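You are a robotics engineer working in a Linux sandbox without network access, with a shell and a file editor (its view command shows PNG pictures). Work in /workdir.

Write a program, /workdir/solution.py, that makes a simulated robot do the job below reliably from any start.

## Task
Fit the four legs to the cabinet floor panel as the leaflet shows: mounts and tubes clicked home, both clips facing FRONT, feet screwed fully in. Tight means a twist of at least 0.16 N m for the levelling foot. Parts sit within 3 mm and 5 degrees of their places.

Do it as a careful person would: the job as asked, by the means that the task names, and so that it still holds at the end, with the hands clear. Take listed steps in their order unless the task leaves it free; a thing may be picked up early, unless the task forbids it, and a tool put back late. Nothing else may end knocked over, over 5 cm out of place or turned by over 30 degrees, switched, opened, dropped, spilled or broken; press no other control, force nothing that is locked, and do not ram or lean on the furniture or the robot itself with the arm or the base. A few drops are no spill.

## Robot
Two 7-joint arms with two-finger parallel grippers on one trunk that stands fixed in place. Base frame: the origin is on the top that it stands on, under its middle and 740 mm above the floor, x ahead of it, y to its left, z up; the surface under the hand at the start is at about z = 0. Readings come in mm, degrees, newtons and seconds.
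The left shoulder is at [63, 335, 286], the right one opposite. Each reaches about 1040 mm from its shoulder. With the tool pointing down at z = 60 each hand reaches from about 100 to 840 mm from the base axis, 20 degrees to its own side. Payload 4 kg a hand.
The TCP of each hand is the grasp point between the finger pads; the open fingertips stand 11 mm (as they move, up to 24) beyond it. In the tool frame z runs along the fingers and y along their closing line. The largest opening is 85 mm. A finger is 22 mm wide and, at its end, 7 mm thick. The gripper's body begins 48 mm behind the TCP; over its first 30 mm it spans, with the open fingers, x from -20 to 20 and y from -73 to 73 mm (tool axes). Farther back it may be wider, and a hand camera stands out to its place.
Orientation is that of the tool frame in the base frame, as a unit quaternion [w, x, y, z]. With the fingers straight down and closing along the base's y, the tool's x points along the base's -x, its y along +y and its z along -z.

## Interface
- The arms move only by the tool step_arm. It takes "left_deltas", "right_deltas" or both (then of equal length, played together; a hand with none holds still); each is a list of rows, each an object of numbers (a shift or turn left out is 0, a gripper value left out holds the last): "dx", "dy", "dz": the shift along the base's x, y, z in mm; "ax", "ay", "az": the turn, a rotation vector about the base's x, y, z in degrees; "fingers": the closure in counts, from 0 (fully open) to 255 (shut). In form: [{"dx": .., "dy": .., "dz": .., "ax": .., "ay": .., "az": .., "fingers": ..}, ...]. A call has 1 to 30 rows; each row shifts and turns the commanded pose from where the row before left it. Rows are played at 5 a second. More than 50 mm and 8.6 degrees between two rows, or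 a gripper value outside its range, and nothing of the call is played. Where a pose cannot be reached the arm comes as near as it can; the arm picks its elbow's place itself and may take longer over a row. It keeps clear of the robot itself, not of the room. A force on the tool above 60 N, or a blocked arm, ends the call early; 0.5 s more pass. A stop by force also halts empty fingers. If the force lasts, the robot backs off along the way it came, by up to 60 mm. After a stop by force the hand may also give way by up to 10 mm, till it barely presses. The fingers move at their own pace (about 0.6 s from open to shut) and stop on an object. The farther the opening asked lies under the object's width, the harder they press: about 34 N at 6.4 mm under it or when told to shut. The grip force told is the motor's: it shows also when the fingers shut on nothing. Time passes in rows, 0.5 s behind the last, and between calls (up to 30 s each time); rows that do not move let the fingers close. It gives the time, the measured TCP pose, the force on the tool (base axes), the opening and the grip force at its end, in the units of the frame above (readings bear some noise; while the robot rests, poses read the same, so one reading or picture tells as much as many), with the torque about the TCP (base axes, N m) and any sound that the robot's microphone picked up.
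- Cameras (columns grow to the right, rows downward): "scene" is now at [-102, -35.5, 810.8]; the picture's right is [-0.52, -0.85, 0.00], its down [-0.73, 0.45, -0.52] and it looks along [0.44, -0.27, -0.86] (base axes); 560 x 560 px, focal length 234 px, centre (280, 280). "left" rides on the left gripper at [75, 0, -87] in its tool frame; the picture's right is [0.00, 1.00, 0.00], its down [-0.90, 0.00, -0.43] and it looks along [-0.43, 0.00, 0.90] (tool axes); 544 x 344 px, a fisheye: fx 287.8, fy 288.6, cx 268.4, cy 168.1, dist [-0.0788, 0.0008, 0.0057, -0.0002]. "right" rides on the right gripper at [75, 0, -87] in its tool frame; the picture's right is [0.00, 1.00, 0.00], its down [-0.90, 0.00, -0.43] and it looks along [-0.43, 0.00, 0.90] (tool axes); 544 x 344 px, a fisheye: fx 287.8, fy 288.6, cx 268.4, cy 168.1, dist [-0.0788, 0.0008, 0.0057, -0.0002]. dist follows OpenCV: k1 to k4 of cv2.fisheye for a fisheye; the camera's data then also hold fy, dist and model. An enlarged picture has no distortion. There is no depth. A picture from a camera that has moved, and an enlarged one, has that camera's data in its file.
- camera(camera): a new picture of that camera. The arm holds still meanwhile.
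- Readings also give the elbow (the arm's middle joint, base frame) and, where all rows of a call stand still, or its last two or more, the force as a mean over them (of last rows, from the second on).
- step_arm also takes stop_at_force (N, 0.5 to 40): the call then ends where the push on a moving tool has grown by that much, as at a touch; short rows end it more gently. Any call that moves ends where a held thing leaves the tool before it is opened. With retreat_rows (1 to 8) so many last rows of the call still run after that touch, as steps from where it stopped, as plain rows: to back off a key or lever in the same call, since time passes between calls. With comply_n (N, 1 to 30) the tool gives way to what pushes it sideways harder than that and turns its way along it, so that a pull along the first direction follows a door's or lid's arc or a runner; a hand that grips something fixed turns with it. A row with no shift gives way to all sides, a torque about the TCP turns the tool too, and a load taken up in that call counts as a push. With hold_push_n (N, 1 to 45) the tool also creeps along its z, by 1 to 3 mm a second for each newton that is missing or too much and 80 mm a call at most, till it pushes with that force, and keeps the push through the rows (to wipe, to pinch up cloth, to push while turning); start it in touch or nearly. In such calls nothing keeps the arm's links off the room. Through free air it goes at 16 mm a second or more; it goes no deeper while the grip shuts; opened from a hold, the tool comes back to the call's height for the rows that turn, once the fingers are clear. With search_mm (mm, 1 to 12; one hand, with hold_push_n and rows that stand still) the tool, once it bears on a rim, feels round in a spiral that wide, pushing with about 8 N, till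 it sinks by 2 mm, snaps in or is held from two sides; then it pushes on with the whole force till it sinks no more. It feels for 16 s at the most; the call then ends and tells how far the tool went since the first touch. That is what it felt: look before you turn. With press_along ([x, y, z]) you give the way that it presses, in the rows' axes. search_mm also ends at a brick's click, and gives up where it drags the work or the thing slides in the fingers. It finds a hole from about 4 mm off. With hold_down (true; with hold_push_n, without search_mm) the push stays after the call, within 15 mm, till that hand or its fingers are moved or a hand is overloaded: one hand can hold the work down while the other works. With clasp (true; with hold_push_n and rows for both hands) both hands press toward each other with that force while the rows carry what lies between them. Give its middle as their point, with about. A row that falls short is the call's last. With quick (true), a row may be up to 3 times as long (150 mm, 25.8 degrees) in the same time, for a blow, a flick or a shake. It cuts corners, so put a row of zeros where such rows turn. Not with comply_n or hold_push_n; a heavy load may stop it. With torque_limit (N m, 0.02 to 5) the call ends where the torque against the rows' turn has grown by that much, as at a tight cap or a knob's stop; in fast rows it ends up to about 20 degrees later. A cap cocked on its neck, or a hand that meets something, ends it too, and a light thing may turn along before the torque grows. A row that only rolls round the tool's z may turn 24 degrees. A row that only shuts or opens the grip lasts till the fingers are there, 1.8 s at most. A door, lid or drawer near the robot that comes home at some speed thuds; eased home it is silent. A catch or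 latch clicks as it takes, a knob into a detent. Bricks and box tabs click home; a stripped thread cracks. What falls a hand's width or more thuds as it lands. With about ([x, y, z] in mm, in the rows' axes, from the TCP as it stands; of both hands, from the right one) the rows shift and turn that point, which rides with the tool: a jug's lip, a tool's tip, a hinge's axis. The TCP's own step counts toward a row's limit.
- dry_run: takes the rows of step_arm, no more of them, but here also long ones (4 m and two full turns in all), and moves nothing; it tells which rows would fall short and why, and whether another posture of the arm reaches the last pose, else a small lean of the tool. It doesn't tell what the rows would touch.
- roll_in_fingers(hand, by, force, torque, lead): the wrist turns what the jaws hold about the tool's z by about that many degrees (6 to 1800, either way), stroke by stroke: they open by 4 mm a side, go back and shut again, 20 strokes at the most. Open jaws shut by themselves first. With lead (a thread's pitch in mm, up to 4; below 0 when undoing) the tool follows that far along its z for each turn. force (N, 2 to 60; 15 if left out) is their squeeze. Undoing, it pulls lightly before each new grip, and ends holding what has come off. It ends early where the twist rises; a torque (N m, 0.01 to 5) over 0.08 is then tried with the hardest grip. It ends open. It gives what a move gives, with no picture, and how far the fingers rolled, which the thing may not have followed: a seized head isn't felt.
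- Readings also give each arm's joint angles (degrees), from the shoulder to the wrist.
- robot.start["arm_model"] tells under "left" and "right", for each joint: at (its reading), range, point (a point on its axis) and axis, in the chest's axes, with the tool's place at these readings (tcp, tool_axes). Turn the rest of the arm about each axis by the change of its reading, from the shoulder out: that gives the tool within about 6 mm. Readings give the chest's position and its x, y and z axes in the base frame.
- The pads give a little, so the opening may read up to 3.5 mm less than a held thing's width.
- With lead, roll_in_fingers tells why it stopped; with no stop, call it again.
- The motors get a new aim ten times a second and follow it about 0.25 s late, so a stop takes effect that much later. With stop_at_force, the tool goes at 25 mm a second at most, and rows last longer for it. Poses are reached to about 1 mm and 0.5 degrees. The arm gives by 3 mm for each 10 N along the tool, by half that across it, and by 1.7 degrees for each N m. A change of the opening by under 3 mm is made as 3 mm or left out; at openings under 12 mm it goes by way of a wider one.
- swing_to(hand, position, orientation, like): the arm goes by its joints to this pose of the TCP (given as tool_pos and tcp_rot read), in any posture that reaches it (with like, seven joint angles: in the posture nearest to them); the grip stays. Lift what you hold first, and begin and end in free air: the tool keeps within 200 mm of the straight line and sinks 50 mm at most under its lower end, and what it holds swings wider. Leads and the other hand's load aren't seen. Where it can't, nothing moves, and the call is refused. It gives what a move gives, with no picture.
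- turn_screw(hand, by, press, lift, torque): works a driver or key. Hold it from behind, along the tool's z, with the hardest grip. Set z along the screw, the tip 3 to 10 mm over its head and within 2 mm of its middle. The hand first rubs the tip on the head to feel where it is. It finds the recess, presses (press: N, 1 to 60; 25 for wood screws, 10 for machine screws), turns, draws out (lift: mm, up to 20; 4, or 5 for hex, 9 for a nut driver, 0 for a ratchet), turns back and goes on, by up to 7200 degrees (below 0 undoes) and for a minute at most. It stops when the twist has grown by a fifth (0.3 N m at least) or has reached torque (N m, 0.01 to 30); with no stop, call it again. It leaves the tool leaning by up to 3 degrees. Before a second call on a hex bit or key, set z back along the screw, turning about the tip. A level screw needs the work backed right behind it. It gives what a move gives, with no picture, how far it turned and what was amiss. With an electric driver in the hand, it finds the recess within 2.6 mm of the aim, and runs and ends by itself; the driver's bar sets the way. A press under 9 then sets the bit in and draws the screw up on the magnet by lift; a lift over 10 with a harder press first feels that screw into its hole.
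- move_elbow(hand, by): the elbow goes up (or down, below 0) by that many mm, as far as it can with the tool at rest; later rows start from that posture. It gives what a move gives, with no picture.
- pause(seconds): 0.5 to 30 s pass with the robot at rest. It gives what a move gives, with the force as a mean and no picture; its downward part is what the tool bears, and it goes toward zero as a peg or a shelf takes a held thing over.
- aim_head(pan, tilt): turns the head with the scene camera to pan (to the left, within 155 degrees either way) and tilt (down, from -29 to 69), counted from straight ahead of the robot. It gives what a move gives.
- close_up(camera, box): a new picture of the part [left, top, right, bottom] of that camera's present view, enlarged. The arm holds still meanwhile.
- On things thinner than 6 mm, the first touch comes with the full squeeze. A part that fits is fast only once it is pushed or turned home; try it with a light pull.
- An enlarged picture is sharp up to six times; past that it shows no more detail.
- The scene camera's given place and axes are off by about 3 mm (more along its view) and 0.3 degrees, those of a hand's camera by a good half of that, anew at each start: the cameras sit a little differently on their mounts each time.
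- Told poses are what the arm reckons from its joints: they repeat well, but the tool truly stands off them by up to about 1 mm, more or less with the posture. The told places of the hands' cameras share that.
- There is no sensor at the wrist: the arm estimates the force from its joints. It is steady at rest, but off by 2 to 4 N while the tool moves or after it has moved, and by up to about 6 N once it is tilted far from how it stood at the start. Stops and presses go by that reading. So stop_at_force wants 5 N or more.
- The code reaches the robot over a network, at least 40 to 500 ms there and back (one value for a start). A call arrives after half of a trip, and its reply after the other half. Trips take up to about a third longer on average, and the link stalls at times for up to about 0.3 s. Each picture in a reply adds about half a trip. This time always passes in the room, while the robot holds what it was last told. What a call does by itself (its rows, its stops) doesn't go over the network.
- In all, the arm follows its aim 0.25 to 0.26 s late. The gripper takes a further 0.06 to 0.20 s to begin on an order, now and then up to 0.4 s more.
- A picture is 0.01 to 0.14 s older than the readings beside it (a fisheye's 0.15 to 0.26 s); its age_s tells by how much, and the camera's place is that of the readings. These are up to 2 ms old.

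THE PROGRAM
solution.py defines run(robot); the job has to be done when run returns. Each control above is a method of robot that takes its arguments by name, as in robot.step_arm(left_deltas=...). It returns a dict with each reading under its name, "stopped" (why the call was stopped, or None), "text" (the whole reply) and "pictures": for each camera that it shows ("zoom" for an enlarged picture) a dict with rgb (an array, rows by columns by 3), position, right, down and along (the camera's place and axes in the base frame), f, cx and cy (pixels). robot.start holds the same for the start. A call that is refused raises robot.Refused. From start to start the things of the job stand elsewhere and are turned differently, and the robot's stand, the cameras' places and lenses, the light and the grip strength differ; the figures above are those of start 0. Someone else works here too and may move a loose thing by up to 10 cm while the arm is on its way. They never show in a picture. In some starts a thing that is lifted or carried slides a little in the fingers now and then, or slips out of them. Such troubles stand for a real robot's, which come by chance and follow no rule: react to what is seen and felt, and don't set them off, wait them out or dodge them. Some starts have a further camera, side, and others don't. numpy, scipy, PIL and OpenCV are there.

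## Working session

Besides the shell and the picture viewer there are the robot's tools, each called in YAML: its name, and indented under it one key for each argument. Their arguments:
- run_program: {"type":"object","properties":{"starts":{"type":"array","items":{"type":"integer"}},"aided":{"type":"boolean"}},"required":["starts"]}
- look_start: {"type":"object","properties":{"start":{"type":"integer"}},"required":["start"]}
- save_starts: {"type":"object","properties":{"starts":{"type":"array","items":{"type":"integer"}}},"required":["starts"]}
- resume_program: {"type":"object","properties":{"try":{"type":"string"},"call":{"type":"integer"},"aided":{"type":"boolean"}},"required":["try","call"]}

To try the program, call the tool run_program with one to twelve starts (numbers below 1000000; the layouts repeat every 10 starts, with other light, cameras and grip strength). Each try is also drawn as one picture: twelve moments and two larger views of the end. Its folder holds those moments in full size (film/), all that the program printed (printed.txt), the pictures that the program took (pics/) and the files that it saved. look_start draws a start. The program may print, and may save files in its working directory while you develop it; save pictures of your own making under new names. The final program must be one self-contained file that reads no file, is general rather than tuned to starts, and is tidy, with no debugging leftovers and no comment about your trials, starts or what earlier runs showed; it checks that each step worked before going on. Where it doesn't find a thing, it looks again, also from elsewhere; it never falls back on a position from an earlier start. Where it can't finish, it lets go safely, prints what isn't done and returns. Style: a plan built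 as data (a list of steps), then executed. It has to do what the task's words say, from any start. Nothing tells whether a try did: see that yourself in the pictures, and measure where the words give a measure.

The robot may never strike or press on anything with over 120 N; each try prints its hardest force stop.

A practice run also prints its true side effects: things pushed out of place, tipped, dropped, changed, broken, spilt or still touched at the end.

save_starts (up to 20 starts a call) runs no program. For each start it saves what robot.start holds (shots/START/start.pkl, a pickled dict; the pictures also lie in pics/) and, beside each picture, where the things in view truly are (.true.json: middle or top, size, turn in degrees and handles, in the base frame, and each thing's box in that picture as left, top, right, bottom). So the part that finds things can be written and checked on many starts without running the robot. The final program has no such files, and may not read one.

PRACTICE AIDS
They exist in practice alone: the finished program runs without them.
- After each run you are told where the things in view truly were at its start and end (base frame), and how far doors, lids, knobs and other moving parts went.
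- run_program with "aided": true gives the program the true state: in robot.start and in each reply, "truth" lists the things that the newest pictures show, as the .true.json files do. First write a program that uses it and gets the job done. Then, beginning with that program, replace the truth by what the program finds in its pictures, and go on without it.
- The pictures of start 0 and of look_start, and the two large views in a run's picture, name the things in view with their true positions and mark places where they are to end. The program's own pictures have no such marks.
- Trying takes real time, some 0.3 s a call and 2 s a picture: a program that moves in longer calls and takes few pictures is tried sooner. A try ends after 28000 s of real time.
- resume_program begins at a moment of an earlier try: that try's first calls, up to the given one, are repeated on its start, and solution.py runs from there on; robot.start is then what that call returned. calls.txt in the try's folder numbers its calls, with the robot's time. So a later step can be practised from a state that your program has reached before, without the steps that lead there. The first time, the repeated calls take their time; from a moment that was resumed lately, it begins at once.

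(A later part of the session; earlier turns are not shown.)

```bash
cd /workdir/dev; wc -l src/*.py; cat build.sh; cat src/a_geom.py src/b_models.py
```

```text
  115 src/a_geom.py
  273 src/b_models.py
  313 src/c_vision.py
  259 src/d_arm.py
  129 src/e_world.py
  541 src/f_job.py
 1630 total
#!/bin/bash
# build.sh [extra.py ...]: concatenates the sources and extras into solution.py
cd /workdir/dev
cat src/[a-y]_*.py "$@" > /workdir/solution.py
python3 -m py_compile /workdir/solution.py && wc -l /workdir/solution.py
"""Fits four legs to the cabinet floor panel: mounts, tubes, two clips, feet.

Lengths are mm and angles degrees; poses are 4 x 4 matrices in the base frame.
"""
import cv2
import numpy as np
from scipy.optimize import least_squares, linear_sum_assignment
from scipy.spatial.transform import Rotation

# ---------------------------------------------------------------- geometry

UP = np.array([0.0, 0.0, 1.0])
FINGERS_DOWN = np.diag([1.0, -1.0, -1.0, 1.0])


def frame(place=(0, 0, 0), yaw=0.0, pitch=0.0, roll=0.0):
    """Pose (or stack of poses) from a place and turns about z, y and x."""
    place = np.asarray(place, float)
    x, y, z, a, b, c = np.broadcast_arrays(place[..., 0], place[..., 1], place[..., 2],
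                                           np.radians(yaw), np.radians(pitch), np.radians(roll))
    ca, sa, cb, sb, cc, sc = np.cos(a), np.sin(a), np.cos(b), np.sin(b), np.cos(c), np.sin(c)
    zero = np.zeros_like(x)
    rows = [[ca * cb, ca * sb * sc - sa * cc, ca * sb * cc + sa * sc, x],
            [sa * cb, sa * sb * sc + ca * cc, sa * sb * cc - ca * sc, y],
            [-sb, cb * sc, cb * cc, z],
            [zero, zero, zero, zero + 1]]
    return np.moveaxis(np.array(rows), (0, 1), (-2, -1))


def tool(place, yaw, tilt=0.0, roll=0.0):
    """Tool pose whose camera side heads to yaw and whose wrist leans that way by tilt."""
    return frame(place, yaw, tilt, roll) @ FINGERS_DOWN


def angles(pose):
    """Yaw, pitch and roll of a pose."""
    return np.degrees(np.stack([np.arctan2(pose[..., 1, 0], pose[..., 0, 0]),
                                np.arcsin(np.clip(-pose[..., 2, 0], -1, 1)),
                                np.arctan2(pose[..., 2, 1], pose[..., 2, 2])], -1))


def yaw_of(pose):
    return angles(pose)[..., 0]


def lean_of(pose):
    """Angle between a pose's z and the vertical."""
    return between(pose[..., :3, 2], UP)


def wrap(angle, period=360.0):
    return (angle + period / 2) % period - period / 2


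def inverse(pose):
    return np.linalg.inv(pose)


def apply(pose, points):
    """Points of a pose's own frame in the frame that the pose is given in."""
    points = np.asarray(points, float)
    moved = points @ np.swapaxes(pose[..., :3, :3], -1, -2)
    return moved + (pose[..., None, :3, 3] if points.ndim > 1 else pose[..., :3, 3])


def shifted(pose, by):
    return frame(by) @ pose


def raised(pose, height):
    return shifted(pose, (0, 0, height))


def nudge(step):
    """Pose from a shift and a rotation vector."""
    pose = frame(step[:3])
    pose[:3, :3] = Rotation.from_rotvec(step[3:], degrees=True).as_matrix()
    return pose


def difference(start, end):
    """Shift and rotation vector, along the base axes, that lead from one pose to another."""
    turn = Rotation.from_matrix(end[..., :3, :3] @ np.swapaxes(start[..., :3, :3], -1, -2))
    return np.concatenate([end[..., :3, 3] - start[..., :3, 3], turn.as_rotvec(degrees=True)], -1)


def apart(a, b):
    """Level distance between two poses."""
    return np.linalg.norm(a[..., :2, 3] - b[..., :2, 3], axis=-1)


def unit(vectors):
    return vectors / np.maximum(np.linalg.norm(vectors, axis=-1, keepdims=True), 1e-9)


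def between(a, b):
    """Angle between two unit vectors."""
    return np.degrees(np.arccos(np.clip(np.sum(a * b, -1), -1, 1)))


def arc(radius, centre=(0, 0), start=0.0, end=360.0, pieces=None):
    pieces = pieces or max(3, int(abs(end - start) / 360 * max(16, 3.2 * radius)))
    turn = np.radians(np.linspace(start, end, pieces + 1))
    return np.c_[np.cos(turn), np.sin(turn)] * radius + centre


def rectangle(x0, x1, y0, y1, corner=0.0):
    """Closed anticlockwise outline."""
    corners = [(x1 - corner, y1 - corner), (x0 + corner, y1 - corner),
               (x0 + corner, y0 + corner), (x1 - corner, y0 + corner)]
    if corner:
        corners = np.vstack([arc(corner, c, 90 * k, 90 * k + 90, 5) for k, c in enumerate(corners)])
    return np.vstack([corners, corners[:1]])


# ---------------------------------------------------------------- shapes of the things

GREY, WARM, BLUE = range(3)  # picture channels: brightness, wood against grey, white against wood

# The panel's frame lies on its top, amid the holes, with FRONT toward -x.
PANEL_TOP = 19.0
SITES = {"back left": (80, 95), "back right": (80, -95), "front left": (-80, 95), "front right": (-80, -95)}
HOLES = np.array([(x, y + side) for x, y in SITES.values() for side in (-32, 32)], float)
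LETTERING = np.array([(x, y, 0) for x in range(-128, -111) for y in range(-42, 43)], float)


class Shape:
    """A thing as the camera knows it: convex solids, which hide, and edges, which show.

    An edge counts where it lies on the outline of the whole; a mark counts wherever its face is
    seen. `sign` tells whether the outer side is the brighter one (0: either).
    """

    def __init__(self, middle=0.0, least=40, channel=WARM, sign=1, spacing=2.0):
        self.middle, self.least = middle * UP, least
        self.channel, self.sign, self.spacing = channel, sign, spacing
        self.solids, self.cones, self.corners = [], [], np.zeros((0, 3))
        self.table = np.zeros((0, 16))

    def line(self, start, end, face, side, mark=False, channel=None, sign=None, weight=1.0):
        start, along = np.asarray(start, float), np.subtract(end, start)
        count = max(1, round(np.linalg.norm(along) / self.spacing))
        rest = np.r_[unit(along), face, side, mark, self.channel if channel is None else channel,
                     self.sign if sign is None else sign, weight]
        points = start + np.outer((np.arange(count) + 0.5) / count, along)
        self.table = np.vstack([self.table, np.c_[points, np.tile(rest, (count, 1))]])

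    def rim(self, outline, z, up=1, **kind):
        """Edges round a level face; the outer side lies to the right of the outline's run."""
        for a, b in zip(outline[:-1], outline[1:]):
            side = unit(np.array([b[1] - a[1], a[0] - b[0], 0.0]))
            self.line(np.r_[a, z], np.r_[b, z], up * UP, side, **kind)

    def solid(self, outline, z0, z1, inset=0.3):
        run = np.diff(outline, axis=0)
        sides = unit(np.c_[run[:, 1], -run[:, 0], np.zeros(len(run))])
        planes = np.c_[sides, np.sum(sides[:, :2] * outline[:-1], 1)]
        planes = np.vstack([planes, [0, 0, 1, z1], [0, 0, -1, -z0]])
        self.solids.append(planes - [0, 0, 0, inset])
        self.corners = np.vstack([self.corners] + [np.c_[outline, np.full(len(outline), z)] for z in (z0, z1)])
        return sides

    def prism(self, outline, z0, z1, weight=1.0):
        sides = self.solid(outline, z0, z1)
        self.rim(outline, z0, -1, weight=weight)
        self.rim(outline, z1, weight=weight)
        if len(sides) == 4:
            for corner, before, after in zip(outline, np.roll(sides, 1, 0), sides):
                self.line(np.r_[corner, z0], np.r_[corner, z1], before, after, weight=weight)

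    def cylinder(self, radius, z0, z1, centre=(0, 0), weight=1.0, top=True):
        self.solid(arc(radius, centre, pieces=20), z0, z1, 0.2)
        self.cones.append((centre, radius, z0, z1, weight))
        self.rim(arc(radius, centre), z0, -1, weight=weight)
        if top:
            self.rim(arc(radius, centre), z1, weight=weight)

    def hides(self, eye, points, beyond=False):
        """Which lines of sight run through a solid, ahead of their points or (beyond) anywhere."""
        hidden = np.zeros(len(points), bool)
        for planes in self.solids:
            rate = (points - eye) @ planes[:, :3].T
            reach = (planes[:, 3] - planes[:, :3] @ eye) / np.where(abs(rate) < 1e-9, 1e-9, rate)
            enter = np.where(rate < -1e-9, reach, 0).max(1)
            leave = np.where(rate > -1e-9, reach, np.where(beyond, 9.0, 1.0)[..., None]).min(1)
            hidden |= enter < leave
        return hidden

    def edges(self, eye):
        """Edge points seen from the eye: rows of point, tangent, outward, channel, sign, weight."""
        table = self.table
        sight = unit(eye - table[:, :3])
        face, side = np.sum(sight * table[:, 6:9], 1), np.sum(sight * table[:, 9:12], 1)
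        mark = table[:, 12] > 0
        outward = table[:, 9:12] + table[:, 6:9] * ~mark[:, None]
        rows = np.c_[table[:, :6], outward, table[:, 13:], mark][np.where(mark, face > 0.15, face * side < 0)]
        for centre, radius, z0, z1, weight in self.cones:
            off = eye[:2] - centre
            if np.hypot(*off) > 1.3 * radius:
                heights = np.arange(z0 + self.spacing / 2, z1, self.spacing)
                for way in (-1, 1):
                    turn = np.arctan2(off[1], off[0]) + way * np.arccos(radius / np.hypot(*off))
                    out = np.array([np.cos(turn), np.sin(turn), 0])
                    points = np.r_[centre, 0] + radius * out + np.outer(heights, UP)
                    rest = np.r_[UP, out, self.channel, self.sign, weight, 0]
                    rows = np.vstack([rows, np.c_[points, np.tile(rest, (len(points), 1))]])
        return rows[~self.hides(eye, rows[:, :3], rows[:, 12] == 0), :12]


def mount_shape():
    """Origin under the middle of the plate, x along the plate."""
    shape = Shape(12, 100)
    shape.prism(rectangle(-41.8, 41.8, -23.8, 23.8, 9), 0, 4.3)
    shape.cylinder(20.9, 4, 28.5, top=False)
    shape.rim(arc(20.5), 28.5, mark=True, channel=GREY, sign=0, weight=0.5)
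    shape.rim(rectangle(-12.55, 12.55, -12.55, 12.55), 28.5, mark=True, channel=GREY, sign=1)
    for x in (-32, 32):
        shape.cylinder(4.8, -11, 0, (x, 0), top=False)
        shape.rim(arc(4.1, (x, 0)), 5.7, mark=True, channel=GREY, sign=-1)
    return shape


def tube_shape(spigot=True, body=1.0):
    """Origin under the spigot, x square to one of its sides; `body` weighs the outline."""
    shape = Shape(60, 80)
    shape.cylinder(16.9, 19.5, 88.8, weight=body)
    shape.rim(arc(11.3), 88.7, mark=True, channel=GREY, sign=1)
    shape.rim(arc(12.3), 89.8, mark=True, channel=GREY, sign=0)
    shape.rim(arc(16), 89.8, mark=True, channel=GREY, sign=0)
    if spigot:
        outline = rectangle(-11.9, 11.9, -11.9, 11.9, 1.5)
        shape.solid(outline, 0.5, 20)
        for start, end in zip(outline[5:-1:6], outline[6::6]):
            shape.line(np.r_[start, 0.5], np.r_[end, 0.5], -UP, np.r_[unit(start + end), 0], weight=4.0)
        for corner in rectangle(-10.4, 10.4, -10.4, 10.4)[:4]:
            shape.cones.append((corner, 1.5, 0.5, 20, 2.0))
    return shape


def clip_shape(near=True):
    """Origin under the middle of the ring, the plate toward -x; from afar it is just white."""
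    shape = Shape(16, 70, BLUE, 0 if near else -1)
    for start in range(30, 330, 30):
        first, last = max(start - 2, 30), min(start + 32, 330)
        piece = np.vstack([arc(21, (0, 0), first, last, 2), arc(17.4, (0, 0), last, first, 1)])
        shape.solid(np.vstack([piece, piece[:1]]), 1.8, 17.4)
    shape.solid(rectangle(-24.5, -19, -8, 8), 1.8, 17.4)
    shape.prism(rectangle(-27.7, -24.6, -20.8, 20.8), 0.2, 27.7)
    ring = np.vstack([arc(21, (0, 0), 203, 330), arc(17.2, (0, 0), 330, 30), arc(21, (0, 0), 30, 157)])
    shape.rim(ring, 17.4, mark=True)
    shape.rim(ring, 1.8, -1, mark=not near)
    for way in (-1, 1) if near else ():
        out = np.array([np.cos(np.radians(30)), way * np.sin(np.radians(30)), 0])
        for radius, side in ((21, out), (17.2, -out)):
            shape.line(radius * out + 1.8 * UP, radius * out + 17.4 * UP, way * np.cross(out, UP), side)
        for x, face in ((-24, 1), (-28.2, -1)):
            dot = np.c_[np.full(11, x), arc(1.9, (13.8 * way, 20.4), pieces=10)]
            for start, end in zip(dot[:-1], dot[1:]):
                shape.line(start, end, (face, 0, 0), unit(start + end - 2 * dot[:-1].mean(0)), True, GREY, 1, 3.0)
    return shape


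def foot_shape():
    """Origin under the stem."""
    shape = Shape(38, 60)
    shape.cylinder(10, 0, 22, weight=0.3, top=False)
    shape.cylinder(17, 22, 32, weight=0.3, top=False)
    shape.cylinder(25.3, 33.2, 43, weight=0.3)
    shape.rim(arc(18), 45, mark=True, channel=GREY, sign=-1, weight=2.0)
    return shape


def holes_shape(centres):
    shape = Shape(0, 10 * len(centres), GREY)
    for centre in centres:
        shape.rim(arc(5.2, centre), 0, mark=True)
    return shape


def leaflet_shape():
    """The leaflet's face; origin in the middle of its lower edge, x toward its back."""
    shape = Shape(0, 80, BLUE, -1, 8.0)
    corners = np.array([[0, -210, 0], [140, -210, 265], [140, 210, 265], [0, 210, 0.0]])
    face = unit(np.array([-265.0, 0, 140]))
    for start, end in zip(corners, np.roll(corners, -1, 0)):
        shape.line(start, end, face, unit(np.cross(end - start, face)), mark=True)
    shape.solid(rectangle(0, 193, -210, 210), 0, 265)
    shape.solids[0] = np.vstack([shape.solids[0], np.r_[face, -0.3]])
    return shape


def finger_shape(width):
    """The gripper at an opening, in the tool's frame."""
    shape = Shape()
    for y0, y1, x, z0, z1 in ((0, 8, 11.5, -18, tip_reach(width) + 0.5), (5, 16, 9, -12, 14),
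                              (3, 32, 19, -60, -10), (-width, 0, 30, -100, -48)):
        shape.solid(rectangle(-x, x, width / 2 + y0, width / 2 + y1), z0, z1, -0.5)
        shape.solid(rectangle(-x, x, -width / 2 - y1, -width / 2 - y0), z0, z1, -0.5)
    return shape


def tip_reach(width):
    """How far the fingertips stand beyond the TCP."""
    return np.sqrt(57.15 ** 2 - (width / 2 - 5.2) ** 2) - 32.3


class Grip:
    """A way to pinch a part, given in the part's frame.

    centre: the middle of the pinch; depth: how far under it the fingertips may reach;
    width, opening: the fingers on the part and round it; jaws: the ways that the hand may face.
    """

    def __init__(self, centre, depth, width, opening, jaws=range(0, 360, 15)):
        self.centre, self.depth, self.width, self.opening = np.array(centre, float), depth, width, opening
        self.jaws = np.array(jaws)

    def grasp(self, jaw, tilt):
        """The tool's pose in the part's frame."""
        lean = np.radians(np.minimum(np.abs(tilt), 40))
        overlap = np.clip((self.depth - 11 * np.sin(lean)) / np.cos(lean), 6.5, np.where(np.abs(tilt) > 40, 8, 20))
        return tool(self.centre, jaw, tilt) @ frame(np.multiply.outer(overlap - tip_reach(self.width), UP))

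    def choices(self, tilts):
        """All jaws with each of the tilts: the jaws, the tilts and the grasps."""
        jaws, tilts = (values.ravel() for values in np.meshgrid(self.jaws, tilts))
        return jaws, tilts, self.grasp(jaws, tilts)


class Kind:
    """A sort of part.

    stands: heights at which it is laid out; step: the turn between the yaws that a search tries;
    lies: pitch and roll of each way that it can rest; floors: least scores of a scan and of a fit;
    footprint: half sizes, rounding and underside; turns: those about z that leave it as it was;
    grips: the first fits it, all may turn it over; seat: its origin over the panel's top;
    entry: how far it slides in; push: the force that clicks it home; yaw: its turn on the panel.
    """

    def __init__(self, name, count, shape, **traits):
        self.name, self.count, self.shape, self.far_shape, self.standing = name, count, shape, shape, shape
        self.top, self.push, self.yaw, self.step = shape.corners[:, 2].max(), 0, 0.0, 360
        self.__dict__.update(traits)
        self.grip = self.grips[0]

    def rests(self):
        """The poses in which it is laid out, each with the yaws to try."""
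        return [(frame(height * UP), np.arange(0, 360 / len(self.turns), self.step)) for height in self.stands]

    def tumbles(self):
        """All poses in which it can lie on a level face, each with the yaws to try."""
        found = []
        for pitch, roll in self.lies:
            pose = frame(pitch=pitch, roll=roll)
            level = pitch % 180 == roll % 180 == 0
            found.append((raised(pose, -apply(pose, self.shape.corners)[:, 2].min()),
                          np.arange(0, 360 / len(self.turns) if level else 360, 15)))
        return found

    def blindness(self, jaw, tilt):
        """How badly the hand's camera sees the part's turn, or how ill the part sits, in a grasp."""
        jaw = np.radians(jaw)
        if self is TUBE:
            return np.maximum(-tilt, 0) / 2 + abs(np.cos(2 * jaw))
        return {MOUNT: abs(np.cos(jaw)), CLIP: 8 * abs(np.sin(jaw))}.get(self, 0)


MOUNT = Kind("mount", 4, mount_shape(), stands=(19,), step=7.5, floors=(0.68, 0.72),
             lies=((0, 0), (0, 30), (0, 97), (131, 0), (180, 0)), footprint=(33, 15, 9, -11), turns=(0, 180),
             grips=[Grip((0, 0, 19), 12, 41.5, 62), Grip((0, 0, 2), 0, 47.6, 68, (0, 180))],
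             seat=0, entry=11, push=42, yaw=90.0)
TUBE = Kind("tube", 4, tube_shape(), far_shape=tube_shape(False), standing=tube_shape(False, 0.3),
            stands=(10,), floors=(0.66, 0.42), lies=((0, 0), (90, 0), (180, 0)), footprint=(0, 0, 17, 0),
            turns=(0, 90, 180, 270), grips=[Grip((0, 0, 68), 16.5, 34, 56), Grip((0, 0, 42), 0, 34, 56)],
            seat=9, entry=20, push=30)
CLIP = Kind("clip", 2, clip_shape(), far_shape=clip_shape(False), stands=(0,), step=12, floors=(0.58, 0.55),
            lies=((0, 0), (-90, 0), (90, 0), (166, 0), (0, 90), (0, -90)), footprint=(12, 6, 16, 0), turns=(0,),
            grips=[Grip((0, 0, 15), 9, 42, 54, (0, 15, -15, 180, 165, -165)), Grip((-4.7, 0, 10), 0, 46, 62, (90, 270))],
            seat=29, entry=70, yaw=1.5)
FOOT = Kind("foot", 4, foot_shape(), stands=(0, 8), floors=(0.78, 0.8), lies=((0, 0), (65, 0), (80, 0), (180, 0)),
            footprint=(0, 0, 26, 30), turns=range(0, 360, 15), grips=[Grip((0, 0, 38), 7.5, 51.5, 68), Grip((0, 0, 9), 0, 20, 45)],
            seat=89, entry=10)
SIDE_GRIP = Grip((0, 0, 59), 0, 34, 56)  # on a tube, between clip and foot
KINDS = (MOUNT, FOOT, CLIP, TUBE)
HOLE_PAIR, LEAFLET = holes_shape([(0, -32), (0, 32)]), leaflet_shape()
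THREAD_PITCH, THREAD_LENGTH = 4.0, 13.0
THREAD_TURN = THREAD_LENGTH / THREAD_PITCH * 360
```

```bash
cd /workdir/dev; cat src/c_vision.py
```

```text
# ---------------------------------------------------------------- seeing

CELL = 48.0


class View:
    """A picture with its camera's pose; `blockers` are (shape, pose) pairs that may hide things."""

    def __init__(self, picture, pose=None, blockers=()):
        self.picture, self.blockers = picture, list(blockers)
        self.pose = camera_pose(picture) if pose is None else pose
        red, green, blue = cv2.split(cv2.GaussianBlur(picture["rgb"].astype(np.float32), (0, 0), 0.6))
        self.channels = [np.log((red + 2 * green + blue) / 4 + 10),
                         np.log(np.maximum(red - 0.55 * blue, 0) + 10), np.log(blue + 15)]
        self.size = np.array(red.shape[::-1])

    @property
    def eye(self):
        return self.pose[:3, 3]

    def project(self, points):
        return project(self.picture, self.pose, points)

    def scale(self, point):
        """Pixels a mm at a point."""
        return self.picture["f"] / np.linalg.norm(point - self.eye)

    def shows(self, points, border=2):
        pixels = self.project(points)
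        shown = np.all((pixels > border) & (pixels < self.size - 1 - border), -1)
        for shape, pose in self.blockers:
            back = inverse(pose)
            shown &= ~shape.hides(apply(back, self.eye), apply(back, points))
        return shown

    def edges(self, shape, pose):
        """The shape's edge rows that the picture shows, their pixels and their outward normals."""
        rows = shape.edges(apply(inverse(pose), self.eye))
        rows = rows[self.shows(apply(pose, rows[:, :3]))]
        pixels, ahead, outside = (self.project(apply(pose, rows[:, :3] + 0.1 * step))
                                  for step in (0, rows[:, 3:6], rows[:, 6:9]))
        normals = unit(ahead - pixels) @ [[0, 1], [-1, 0]]
        return rows, pixels, normals * np.sign(np.sum(normals * (outside - pixels), 1))[:, None]

    def steps(self, rows, pixels, normals, reach, scale, count=3):
        """The strongest steps in brightness across each edge: their offsets and strengths."""
        blur = max(0.8, 0.12 * scale)
        pitch = blur / 2
        offsets = np.arange(-int(reach / pitch) - 6, int(reach / pitch) + 7) * pitch
        profiles = np.zeros((len(rows), len(offsets)), np.float32)
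        for along in np.linspace(-0.6, 0.6, 5) * scale:
            at = (pixels + along * normals @ [[0, 1], [-1, 0]])[:, None] + offsets[:, None] * normals[:, None]
            for channel in np.unique(rows[:, 9]).astype(int):
                own = rows[:, 9] == channel
                profiles[own] += cv2.remap(self.channels[channel], at[own].astype(np.float32), None,
                                           cv2.INTER_LINEAR, borderMode=cv2.BORDER_REPLICATE) / 5
        taps = np.arange(-5, 6) * np.exp(-np.arange(-5, 6) ** 2 / 8)
        rise = cv2.filter2D(profiles, -1, (taps / taps[6:].sum())[None].astype(np.float32))[:, 5:-5]
        rise = np.where(rows[:, 10:11] == 0, abs(rise), rise * rows[:, 10:11])
        before, middle, after = rise[:, :-2], rise[:, 1:-1], rise[:, 2:]
        peaks = np.where((middle > before) & (middle >= after), middle, 0)
        places = offsets[6:-6] + pitch * (after - before) / np.maximum(4 * middle - 2 * before - 2 * after, 1e-6)
        best = np.argsort(-peaks, 1)[:, :count]
        peaks = np.take_along_axis(peaks, best, 1)
        strength = np.clip((peaks - 0.03) / 0.09, 0, 1) * np.sqrt(np.clip(peaks / (peaks[:, :1] + 1e-6), 0, 1))
        return np.where(peaks > 0, np.take_along_axis(places, best, 1), 0), strength


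def camera_pose(picture):
    pose = frame(picture["position"])
    axes = np.c_[picture["right"], picture["down"], picture["along"]]
    pose[:3, :3] = Rotation.from_matrix(axes).as_matrix()
    return pose


def project(lens, pose, points):
    """Pixels (column, row) of points for a camera at a pose."""
    x, y, z = np.moveaxis((points - pose[:3, 3]) @ pose[:3, :3], -1, 0)
    if lens.get("model") == "fisheye":
        off = np.maximum(np.hypot(x, y), 1e-9)
        angle = np.minimum(np.arctan2(off, z), 1.5)
        gain = angle * (1 + sum(k * angle ** (2 * n + 2) for n, k in enumerate(lens["dist"]))) / off
    else:
        gain = 1 / np.maximum(z, 1e-3)
    return np.stack([lens["cx"] - 0.5 + lens["f"] * x * gain,
                     lens["cy"] - 0.5 + lens.get("fy", lens["f"]) * y * gain], -1)


def match(rates, offsets, strength, weights, spread, sofar, reach, fine):
    """Robust linear fit of edge offsets (mm): the step, and how well each edge then agrees."""
    step, prior = np.zeros(len(spread)), np.diag(1 / np.square(spread))
    for width in np.geomspace(max(reach / 2, fine), fine, 8):
        miss = offsets - (rates @ step)[:, None]
        belief = strength * np.exp(-0.5 * (miss / width) ** 2)
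        belief *= (weights / (belief.sum(1) + 0.15) / (3 * width) ** 2)[:, None]
        step = np.linalg.solve(rates.T * belief.sum(1) @ rates + prior,
                               rates.T @ np.sum(belief * offsets, 1) - prior @ sofar)
    miss = offsets - (rates @ step)[:, None]
    return step, np.max(strength * np.exp(-0.5 * (miss / (2 * fine)) ** 4), 1)


def fit(views, shape, guess, spread, reach=2.5, axes=None):
    """Lays a shape's edges on those of the pictures.

    `spread` tells how far the pose may be off along and about `axes` (the base's if None).
    Returns the pose, the share of its edges found, and their number.
    """
    axes = frame(guess[:3, 3]) if axes is None else axes
    local, total = inverse(axes) @ guess, np.zeros(6)
    pose, score, weights = guess, 0.0, ()
    scales = [view.scale(apply(guess, shape.table[:, :3].mean(0))) for view in views]
    fine = max(0.25, 0.5 / min(scales))
    for share in (1.0, 0.6, 0.4):
        span, found = max(reach * share, 4 * fine), []
        for view, scale in zip(views, scales):
            rows, pixels, normals = view.edges(shape, pose)
            if len(rows) < 10:
                return pose, 0.0, len(rows)
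            offsets, strength = view.steps(rows, pixels, normals, span * scale, scale)
            moved = [view.project(apply(axes @ nudge(total + 0.1 * e) @ local, rows[:, :3])) for e in np.eye(6)]
            rates = np.sum((np.array(moved) - pixels) * normals, -1).T / (0.1 * scale)
            found.append((rates, offsets / scale, strength, rows[:, 11]))
        rates, offsets, strength, weights = map(np.concatenate, zip(*found))
        step, agree = match(rates, offsets, strength, weights, spread, total, span, fine)
        total = total + step
        pose, score = axes @ nudge(total) @ local, np.average(agree, weights=weights)
    return pose, score, len(weights)


def refit(views, shape, guesses, spread, axes):
    """The best fit from the guesses and from starts to all sides of the best, while that helps."""
    best = max((fit(views, shape, guess, spread, axes=axes) for guess in guesses), key=lambda item: item[1])
    steps = [way * size for size in np.diag(spread) if size.max() > 1 for way in (-1.2, 1.2)]
    for _ in range(4):
        starts = [best[0]] + [axes @ nudge(step) @ inverse(axes) @ best[0] for step in steps]
        other = max((fit(views, shape, start, spread, axes=axes) for start in starts), key=lambda item: item[1])
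        gain, best = other[1] - best[1], max(best, other, key=lambda item: item[1])
        if gain < 0.02:
            break
    return fit(views, shape, best[0], spread, 1.2, axes)


class Slopes:
    """Directions of a picture's edges, coarse enough to search on a grid of `step` mm."""

    def __init__(self, view, scale, step=2.0):
        self.view, self.zoom = view, min(1.0, 3.0 / (step * scale))
        self.fields = []
        for channel in view.channels:
            small = cv2.resize(channel, None, fx=self.zoom, fy=self.zoom, interpolation=cv2.INTER_AREA)
            slope = np.dstack([cv2.Sobel(small, -1, 1, 0), cv2.Sobel(small, -1, 0, 1)]) / 4
            slope /= np.sqrt(np.sum(slope ** 2, 2, keepdims=True) + 0.1 ** 2)
            self.fields.append(cv2.GaussianBlur(slope, (0, 0), 0.3 * step * scale * self.zoom))

    def best(self, shape, pose, shifts):
        """The shift of the pose that lays the shape's edges best on the picture's: score and pose."""
        rows, pixels, normals = self.view.edges(shape, pose)
        if len(rows) < shape.least:
            return 0.0, pose
        thin = slice(None, None, max(1, len(rows) // 70))
        rows, pixels, normals = rows[thin], pixels[thin], normals[thin]
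        points = apply(pose, rows[:, :3])
        rates = np.stack([self.view.project(points + e) - pixels for e in np.eye(3)], 1)
        at = (((pixels[:, None] + shifts @ rates) + 0.5) * self.zoom - 0.5).astype(np.float32)
        total = np.zeros(len(shifts))
        for channel in np.unique(rows[:, 9]).astype(int):
            own = rows[:, 9] == channel
            slope = cv2.remap(self.fields[channel], at[own], None, cv2.INTER_LINEAR)
            along = slope[..., 0] * normals[own, :1] + slope[..., 1] * normals[own, 1:]
            sign = rows[own, 10:11]
            total += rows[own, 11] @ np.where(sign == 0, abs(along), np.maximum(along * sign, -0.1))
        return total.max() / rows[:, 11].sum(), shifted(pose, shifts[total.argmax()])


def grid(half, step):
    """Level shifts up to `half` either way."""
    line = np.arange(-int(half / step), int(half / step) + 1) * step
    return np.stack(np.meshgrid(line, line, 0.0), -1).reshape(-1, 3)


def search(view, shape, poses, shifts, keep=3):
    """The likeliest of the poses, each after its best shift."""
    slopes = Slopes(view, view.scale(poses[0][:3, 3]))
    found = sorted((slopes.best(shape, pose, shifts) for pose in poses), key=lambda item: -item[0])
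    return [pose for _, pose in found[:keep]]


def locate(views, kind, place):
    """The pose and the score of a part that lies in any way with its middle near a place."""
    shape, found = kind.shape, []
    ray = np.outer(np.arange(-40, 41, 2), unit(place - views[0].eye))
    for rest, yaws in kind.tumbles():
        rest = shifted(rest, -apply(rest, shape.middle))
        starts = search(views[0], shape, frame(place, yaws) @ rest, grid(24, 2.0))
        starts = [search(views[1], shape, [start], ray)[0] for start in starts]
        found.append(refit(views, shape, starts, [3, 3, 3, 8, 8, 8], frame(place)))
    return max(found, key=lambda item: item[1])[:2]


def colour_maps(view):
    """Where a picture is dark or grey plastic, and where it is white and narrow."""
    red, _, blue = cv2.split(np.log(cv2.GaussianBlur(view.picture["rgb"].astype(np.float32), (0, 0), 0.8) + 10))
    warmth, grey = red - blue, view.channels[GREY]
    wooden = warmth > np.percentile(warmth[grey > np.percentile(grey, 30)], 55)
    wood_warmth, wood_grey = np.median(warmth[wooden]), np.median(grey[wooden])
    pale = warmth < wood_warmth - 0.22
    plastic = (pale & (grey < wood_grey + 0.15)) | (grey < wood_grey - 0.7)
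    width = int(12 * view.scale(view.eye * [1, 1, 0])) | 1
    ridge = cv2.morphologyEx(view.channels[BLUE], cv2.MORPH_TOPHAT, np.ones((width, width), np.uint8))
    return plastic, pale & (ridge > 0.25)


def share_on(view, mask, places, pattern):
    """For each place, the share of the pattern's points round it that lie on the mask."""
    at = view.project(places[:, None] + pattern).astype(np.float32)
    return np.concatenate([cv2.remap(mask.astype(np.float32), chunk, None, cv2.INTER_NEAREST).mean(1)
                           for chunk in np.array_split(at, len(at) // 30000 + 1)])


def scan(view, shape, rests, cells, floor=0.25):
    """Looks for a part in any of its resting poses in the cells: (score, pose) pairs, best first."""
    plastic, white = colour_maps(view)
    shifts, found = grid(CELL / 2, 2.0), []
    slopes = Slopes(view, view.scale(view.eye * [1, 1, 0]))
    for cell in cells[view.shows(cells + 20 * UP, -20) & (view.picture["f"] / np.linalg.norm(cells - view.eye, axis=1) > 0.45)]:
        for rest, yaws in rests:
            rest = shifted(rest, -apply(rest, shape.middle) * [1, 1, 0])
            places = apply(rest, shape.middle) + cell + shifts
            if shape.channel == BLUE:
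                likely = share_on(view, white, places, np.c_[arc(19), np.zeros(61)]) > 0.25
            else:
                likely = share_on(view, plastic, places, grid(10, 5)) > 0.75
            if likely.any():
                found.append(max((slopes.best(shape, frame(cell, yaw) @ rest, shifts[likely]) for yaw in yaws),
                                 key=lambda item: item[0]))
    return sorted((item for item in found if item[0] > floor), key=lambda item: -item[0])


def sample(view, points):
    """Brightness at points."""
    at = view.project(points).astype(np.float32)
    return cv2.remap(view.channels[GREY], at.reshape(-1, at.shape[-2], 2), None, cv2.INTER_LINEAR)


def dark_spots(view, centre, half=650, step=1.5):
    """Places at the height of the panel's top where a picture shows a spot of a hole's size."""
    line = np.arange(-half, half, step)
    plane = np.stack(np.meshgrid(centre[0] + line, centre[1] + line, PANEL_TOP), -1)[:, :, 0]
    grey = cv2.GaussianBlur(sample(view, plane), (0, 0), 1.8 / step)
    ring = np.zeros((15, 15), np.uint8)
    cv2.circle(ring, (7, 7), round(9 / step), 1)
    depth = cv2.erode(grey, ring) - grey
    peaks = (depth == cv2.dilate(depth, np.ones((7, 7), np.uint8))) & (depth > 0.15)
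    return plane[peaks][view.shows(plane[peaks])]


def find_panel(view):
    """The panel's pose from its holes and its lettering, or None."""
    spots = dark_spots(view, view.eye + view.pose[:3, 2] * view.eye[2])
    gaps = spots[:, None] - spots
    best, most = None, 5
    for a, b in np.argwhere(abs(np.linalg.norm(gaps, axis=2) - 64) < 3):
        yaw = np.degrees(np.arctan2(gaps[a, b, 0], -gaps[a, b, 1]))
        for x, y in SITES.values():
            holes = apply(frame((spots[a] + spots[b]) / 2, yaw), np.c_[HOLES - (x, y), np.zeros(8)])
            misses = np.linalg.norm(holes[:, None] - spots, axis=2)
            near = misses.min(1) < 10
            if near.sum() > most:
                seen, model = spots[misses.argmin(1)[near]], HOLES[near] @ [1, 1j]
                turn = np.vdot(model - model.mean(), seen[:, :2] @ [1, 1j])
                pose = frame(seen.mean(0), np.angle(turn, deg=True)) @ frame(np.r_[-HOLES[near].mean(0), 0])
                if abs(apply(pose, np.c_[HOLES[near], np.zeros(len(seen))]) - seen).max() < 3.5:
                    best, most = pose, near.sum()
    if best is None:
        return None
    ways = [best, best @ frame(yaw=180)]
    if not all(view.shows(apply(way, LETTERING)).mean() > 0.8 for way in ways):
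        return None
    print_marks = [np.median(abs(sample(view, apply(way, LETTERING)) - sample(view, apply(way, LETTERING + (0, 4, 0)))))
                   for way in ways]
    return ways[int(np.argmax(print_marks))] if max(print_marks) > 2 * min(print_marks) else None


def find_leaflet(view, panel):
    """The pose of the leaflet that stands by the panel, and how well it shows."""
    shape, shifts = LEAFLET, grid(100, 8.0)
    slopes = Slopes(view, view.scale(panel[:3, 3]), 8.0)
    poses = [frame(panel[:3, 3] * [1, 1, 0] + (x, y, 0), yaw)
             for x in (0, 200, 400) for y in (-200, 0, 200) for yaw in range(-45, 46, 3)]
    _, pose = max((slopes.best(shape, pose, shifts) for pose in poses), key=lambda item: item[0])
    return fit([view], shape, pose, [10, 10, 0.01, 0.01, 0.01, 3], 16.0)[:2]


def calibrate(views, shape, guess):
    """How the camera truly sits against its supposed pose, from views of one level thing."""
    sightings = []
    for view in views:
        pose, score, _ = fit([view], shape, guess, [4, 4, 2, 0.3, 0.3, 2], 6.0)
        if score > 0.6:
            sightings.append((view, view.project(apply(pose, shape.table[::5, :3]))))
    if len(sightings) < len(views) - 1:
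        return None

    def misses(values):
        points = apply(guess @ frame(values[6:9], values[9]), shape.table[::5, :3])
        seen = [(project(view.picture, view.pose @ nudge(values[:6]), points) - pixels).ravel()
                / (view.scale(guess[:3, 3]) * 0.15 * np.sqrt(len(points))) for view, pixels in sightings]
        return np.concatenate(seen + [values / [3, 3, 3, 0.25, 0.25, 0.25, 9, 9, 0.3, 9]])

    values = least_squares(misses, np.zeros(10)).x
    return nudge(values[:6])
```

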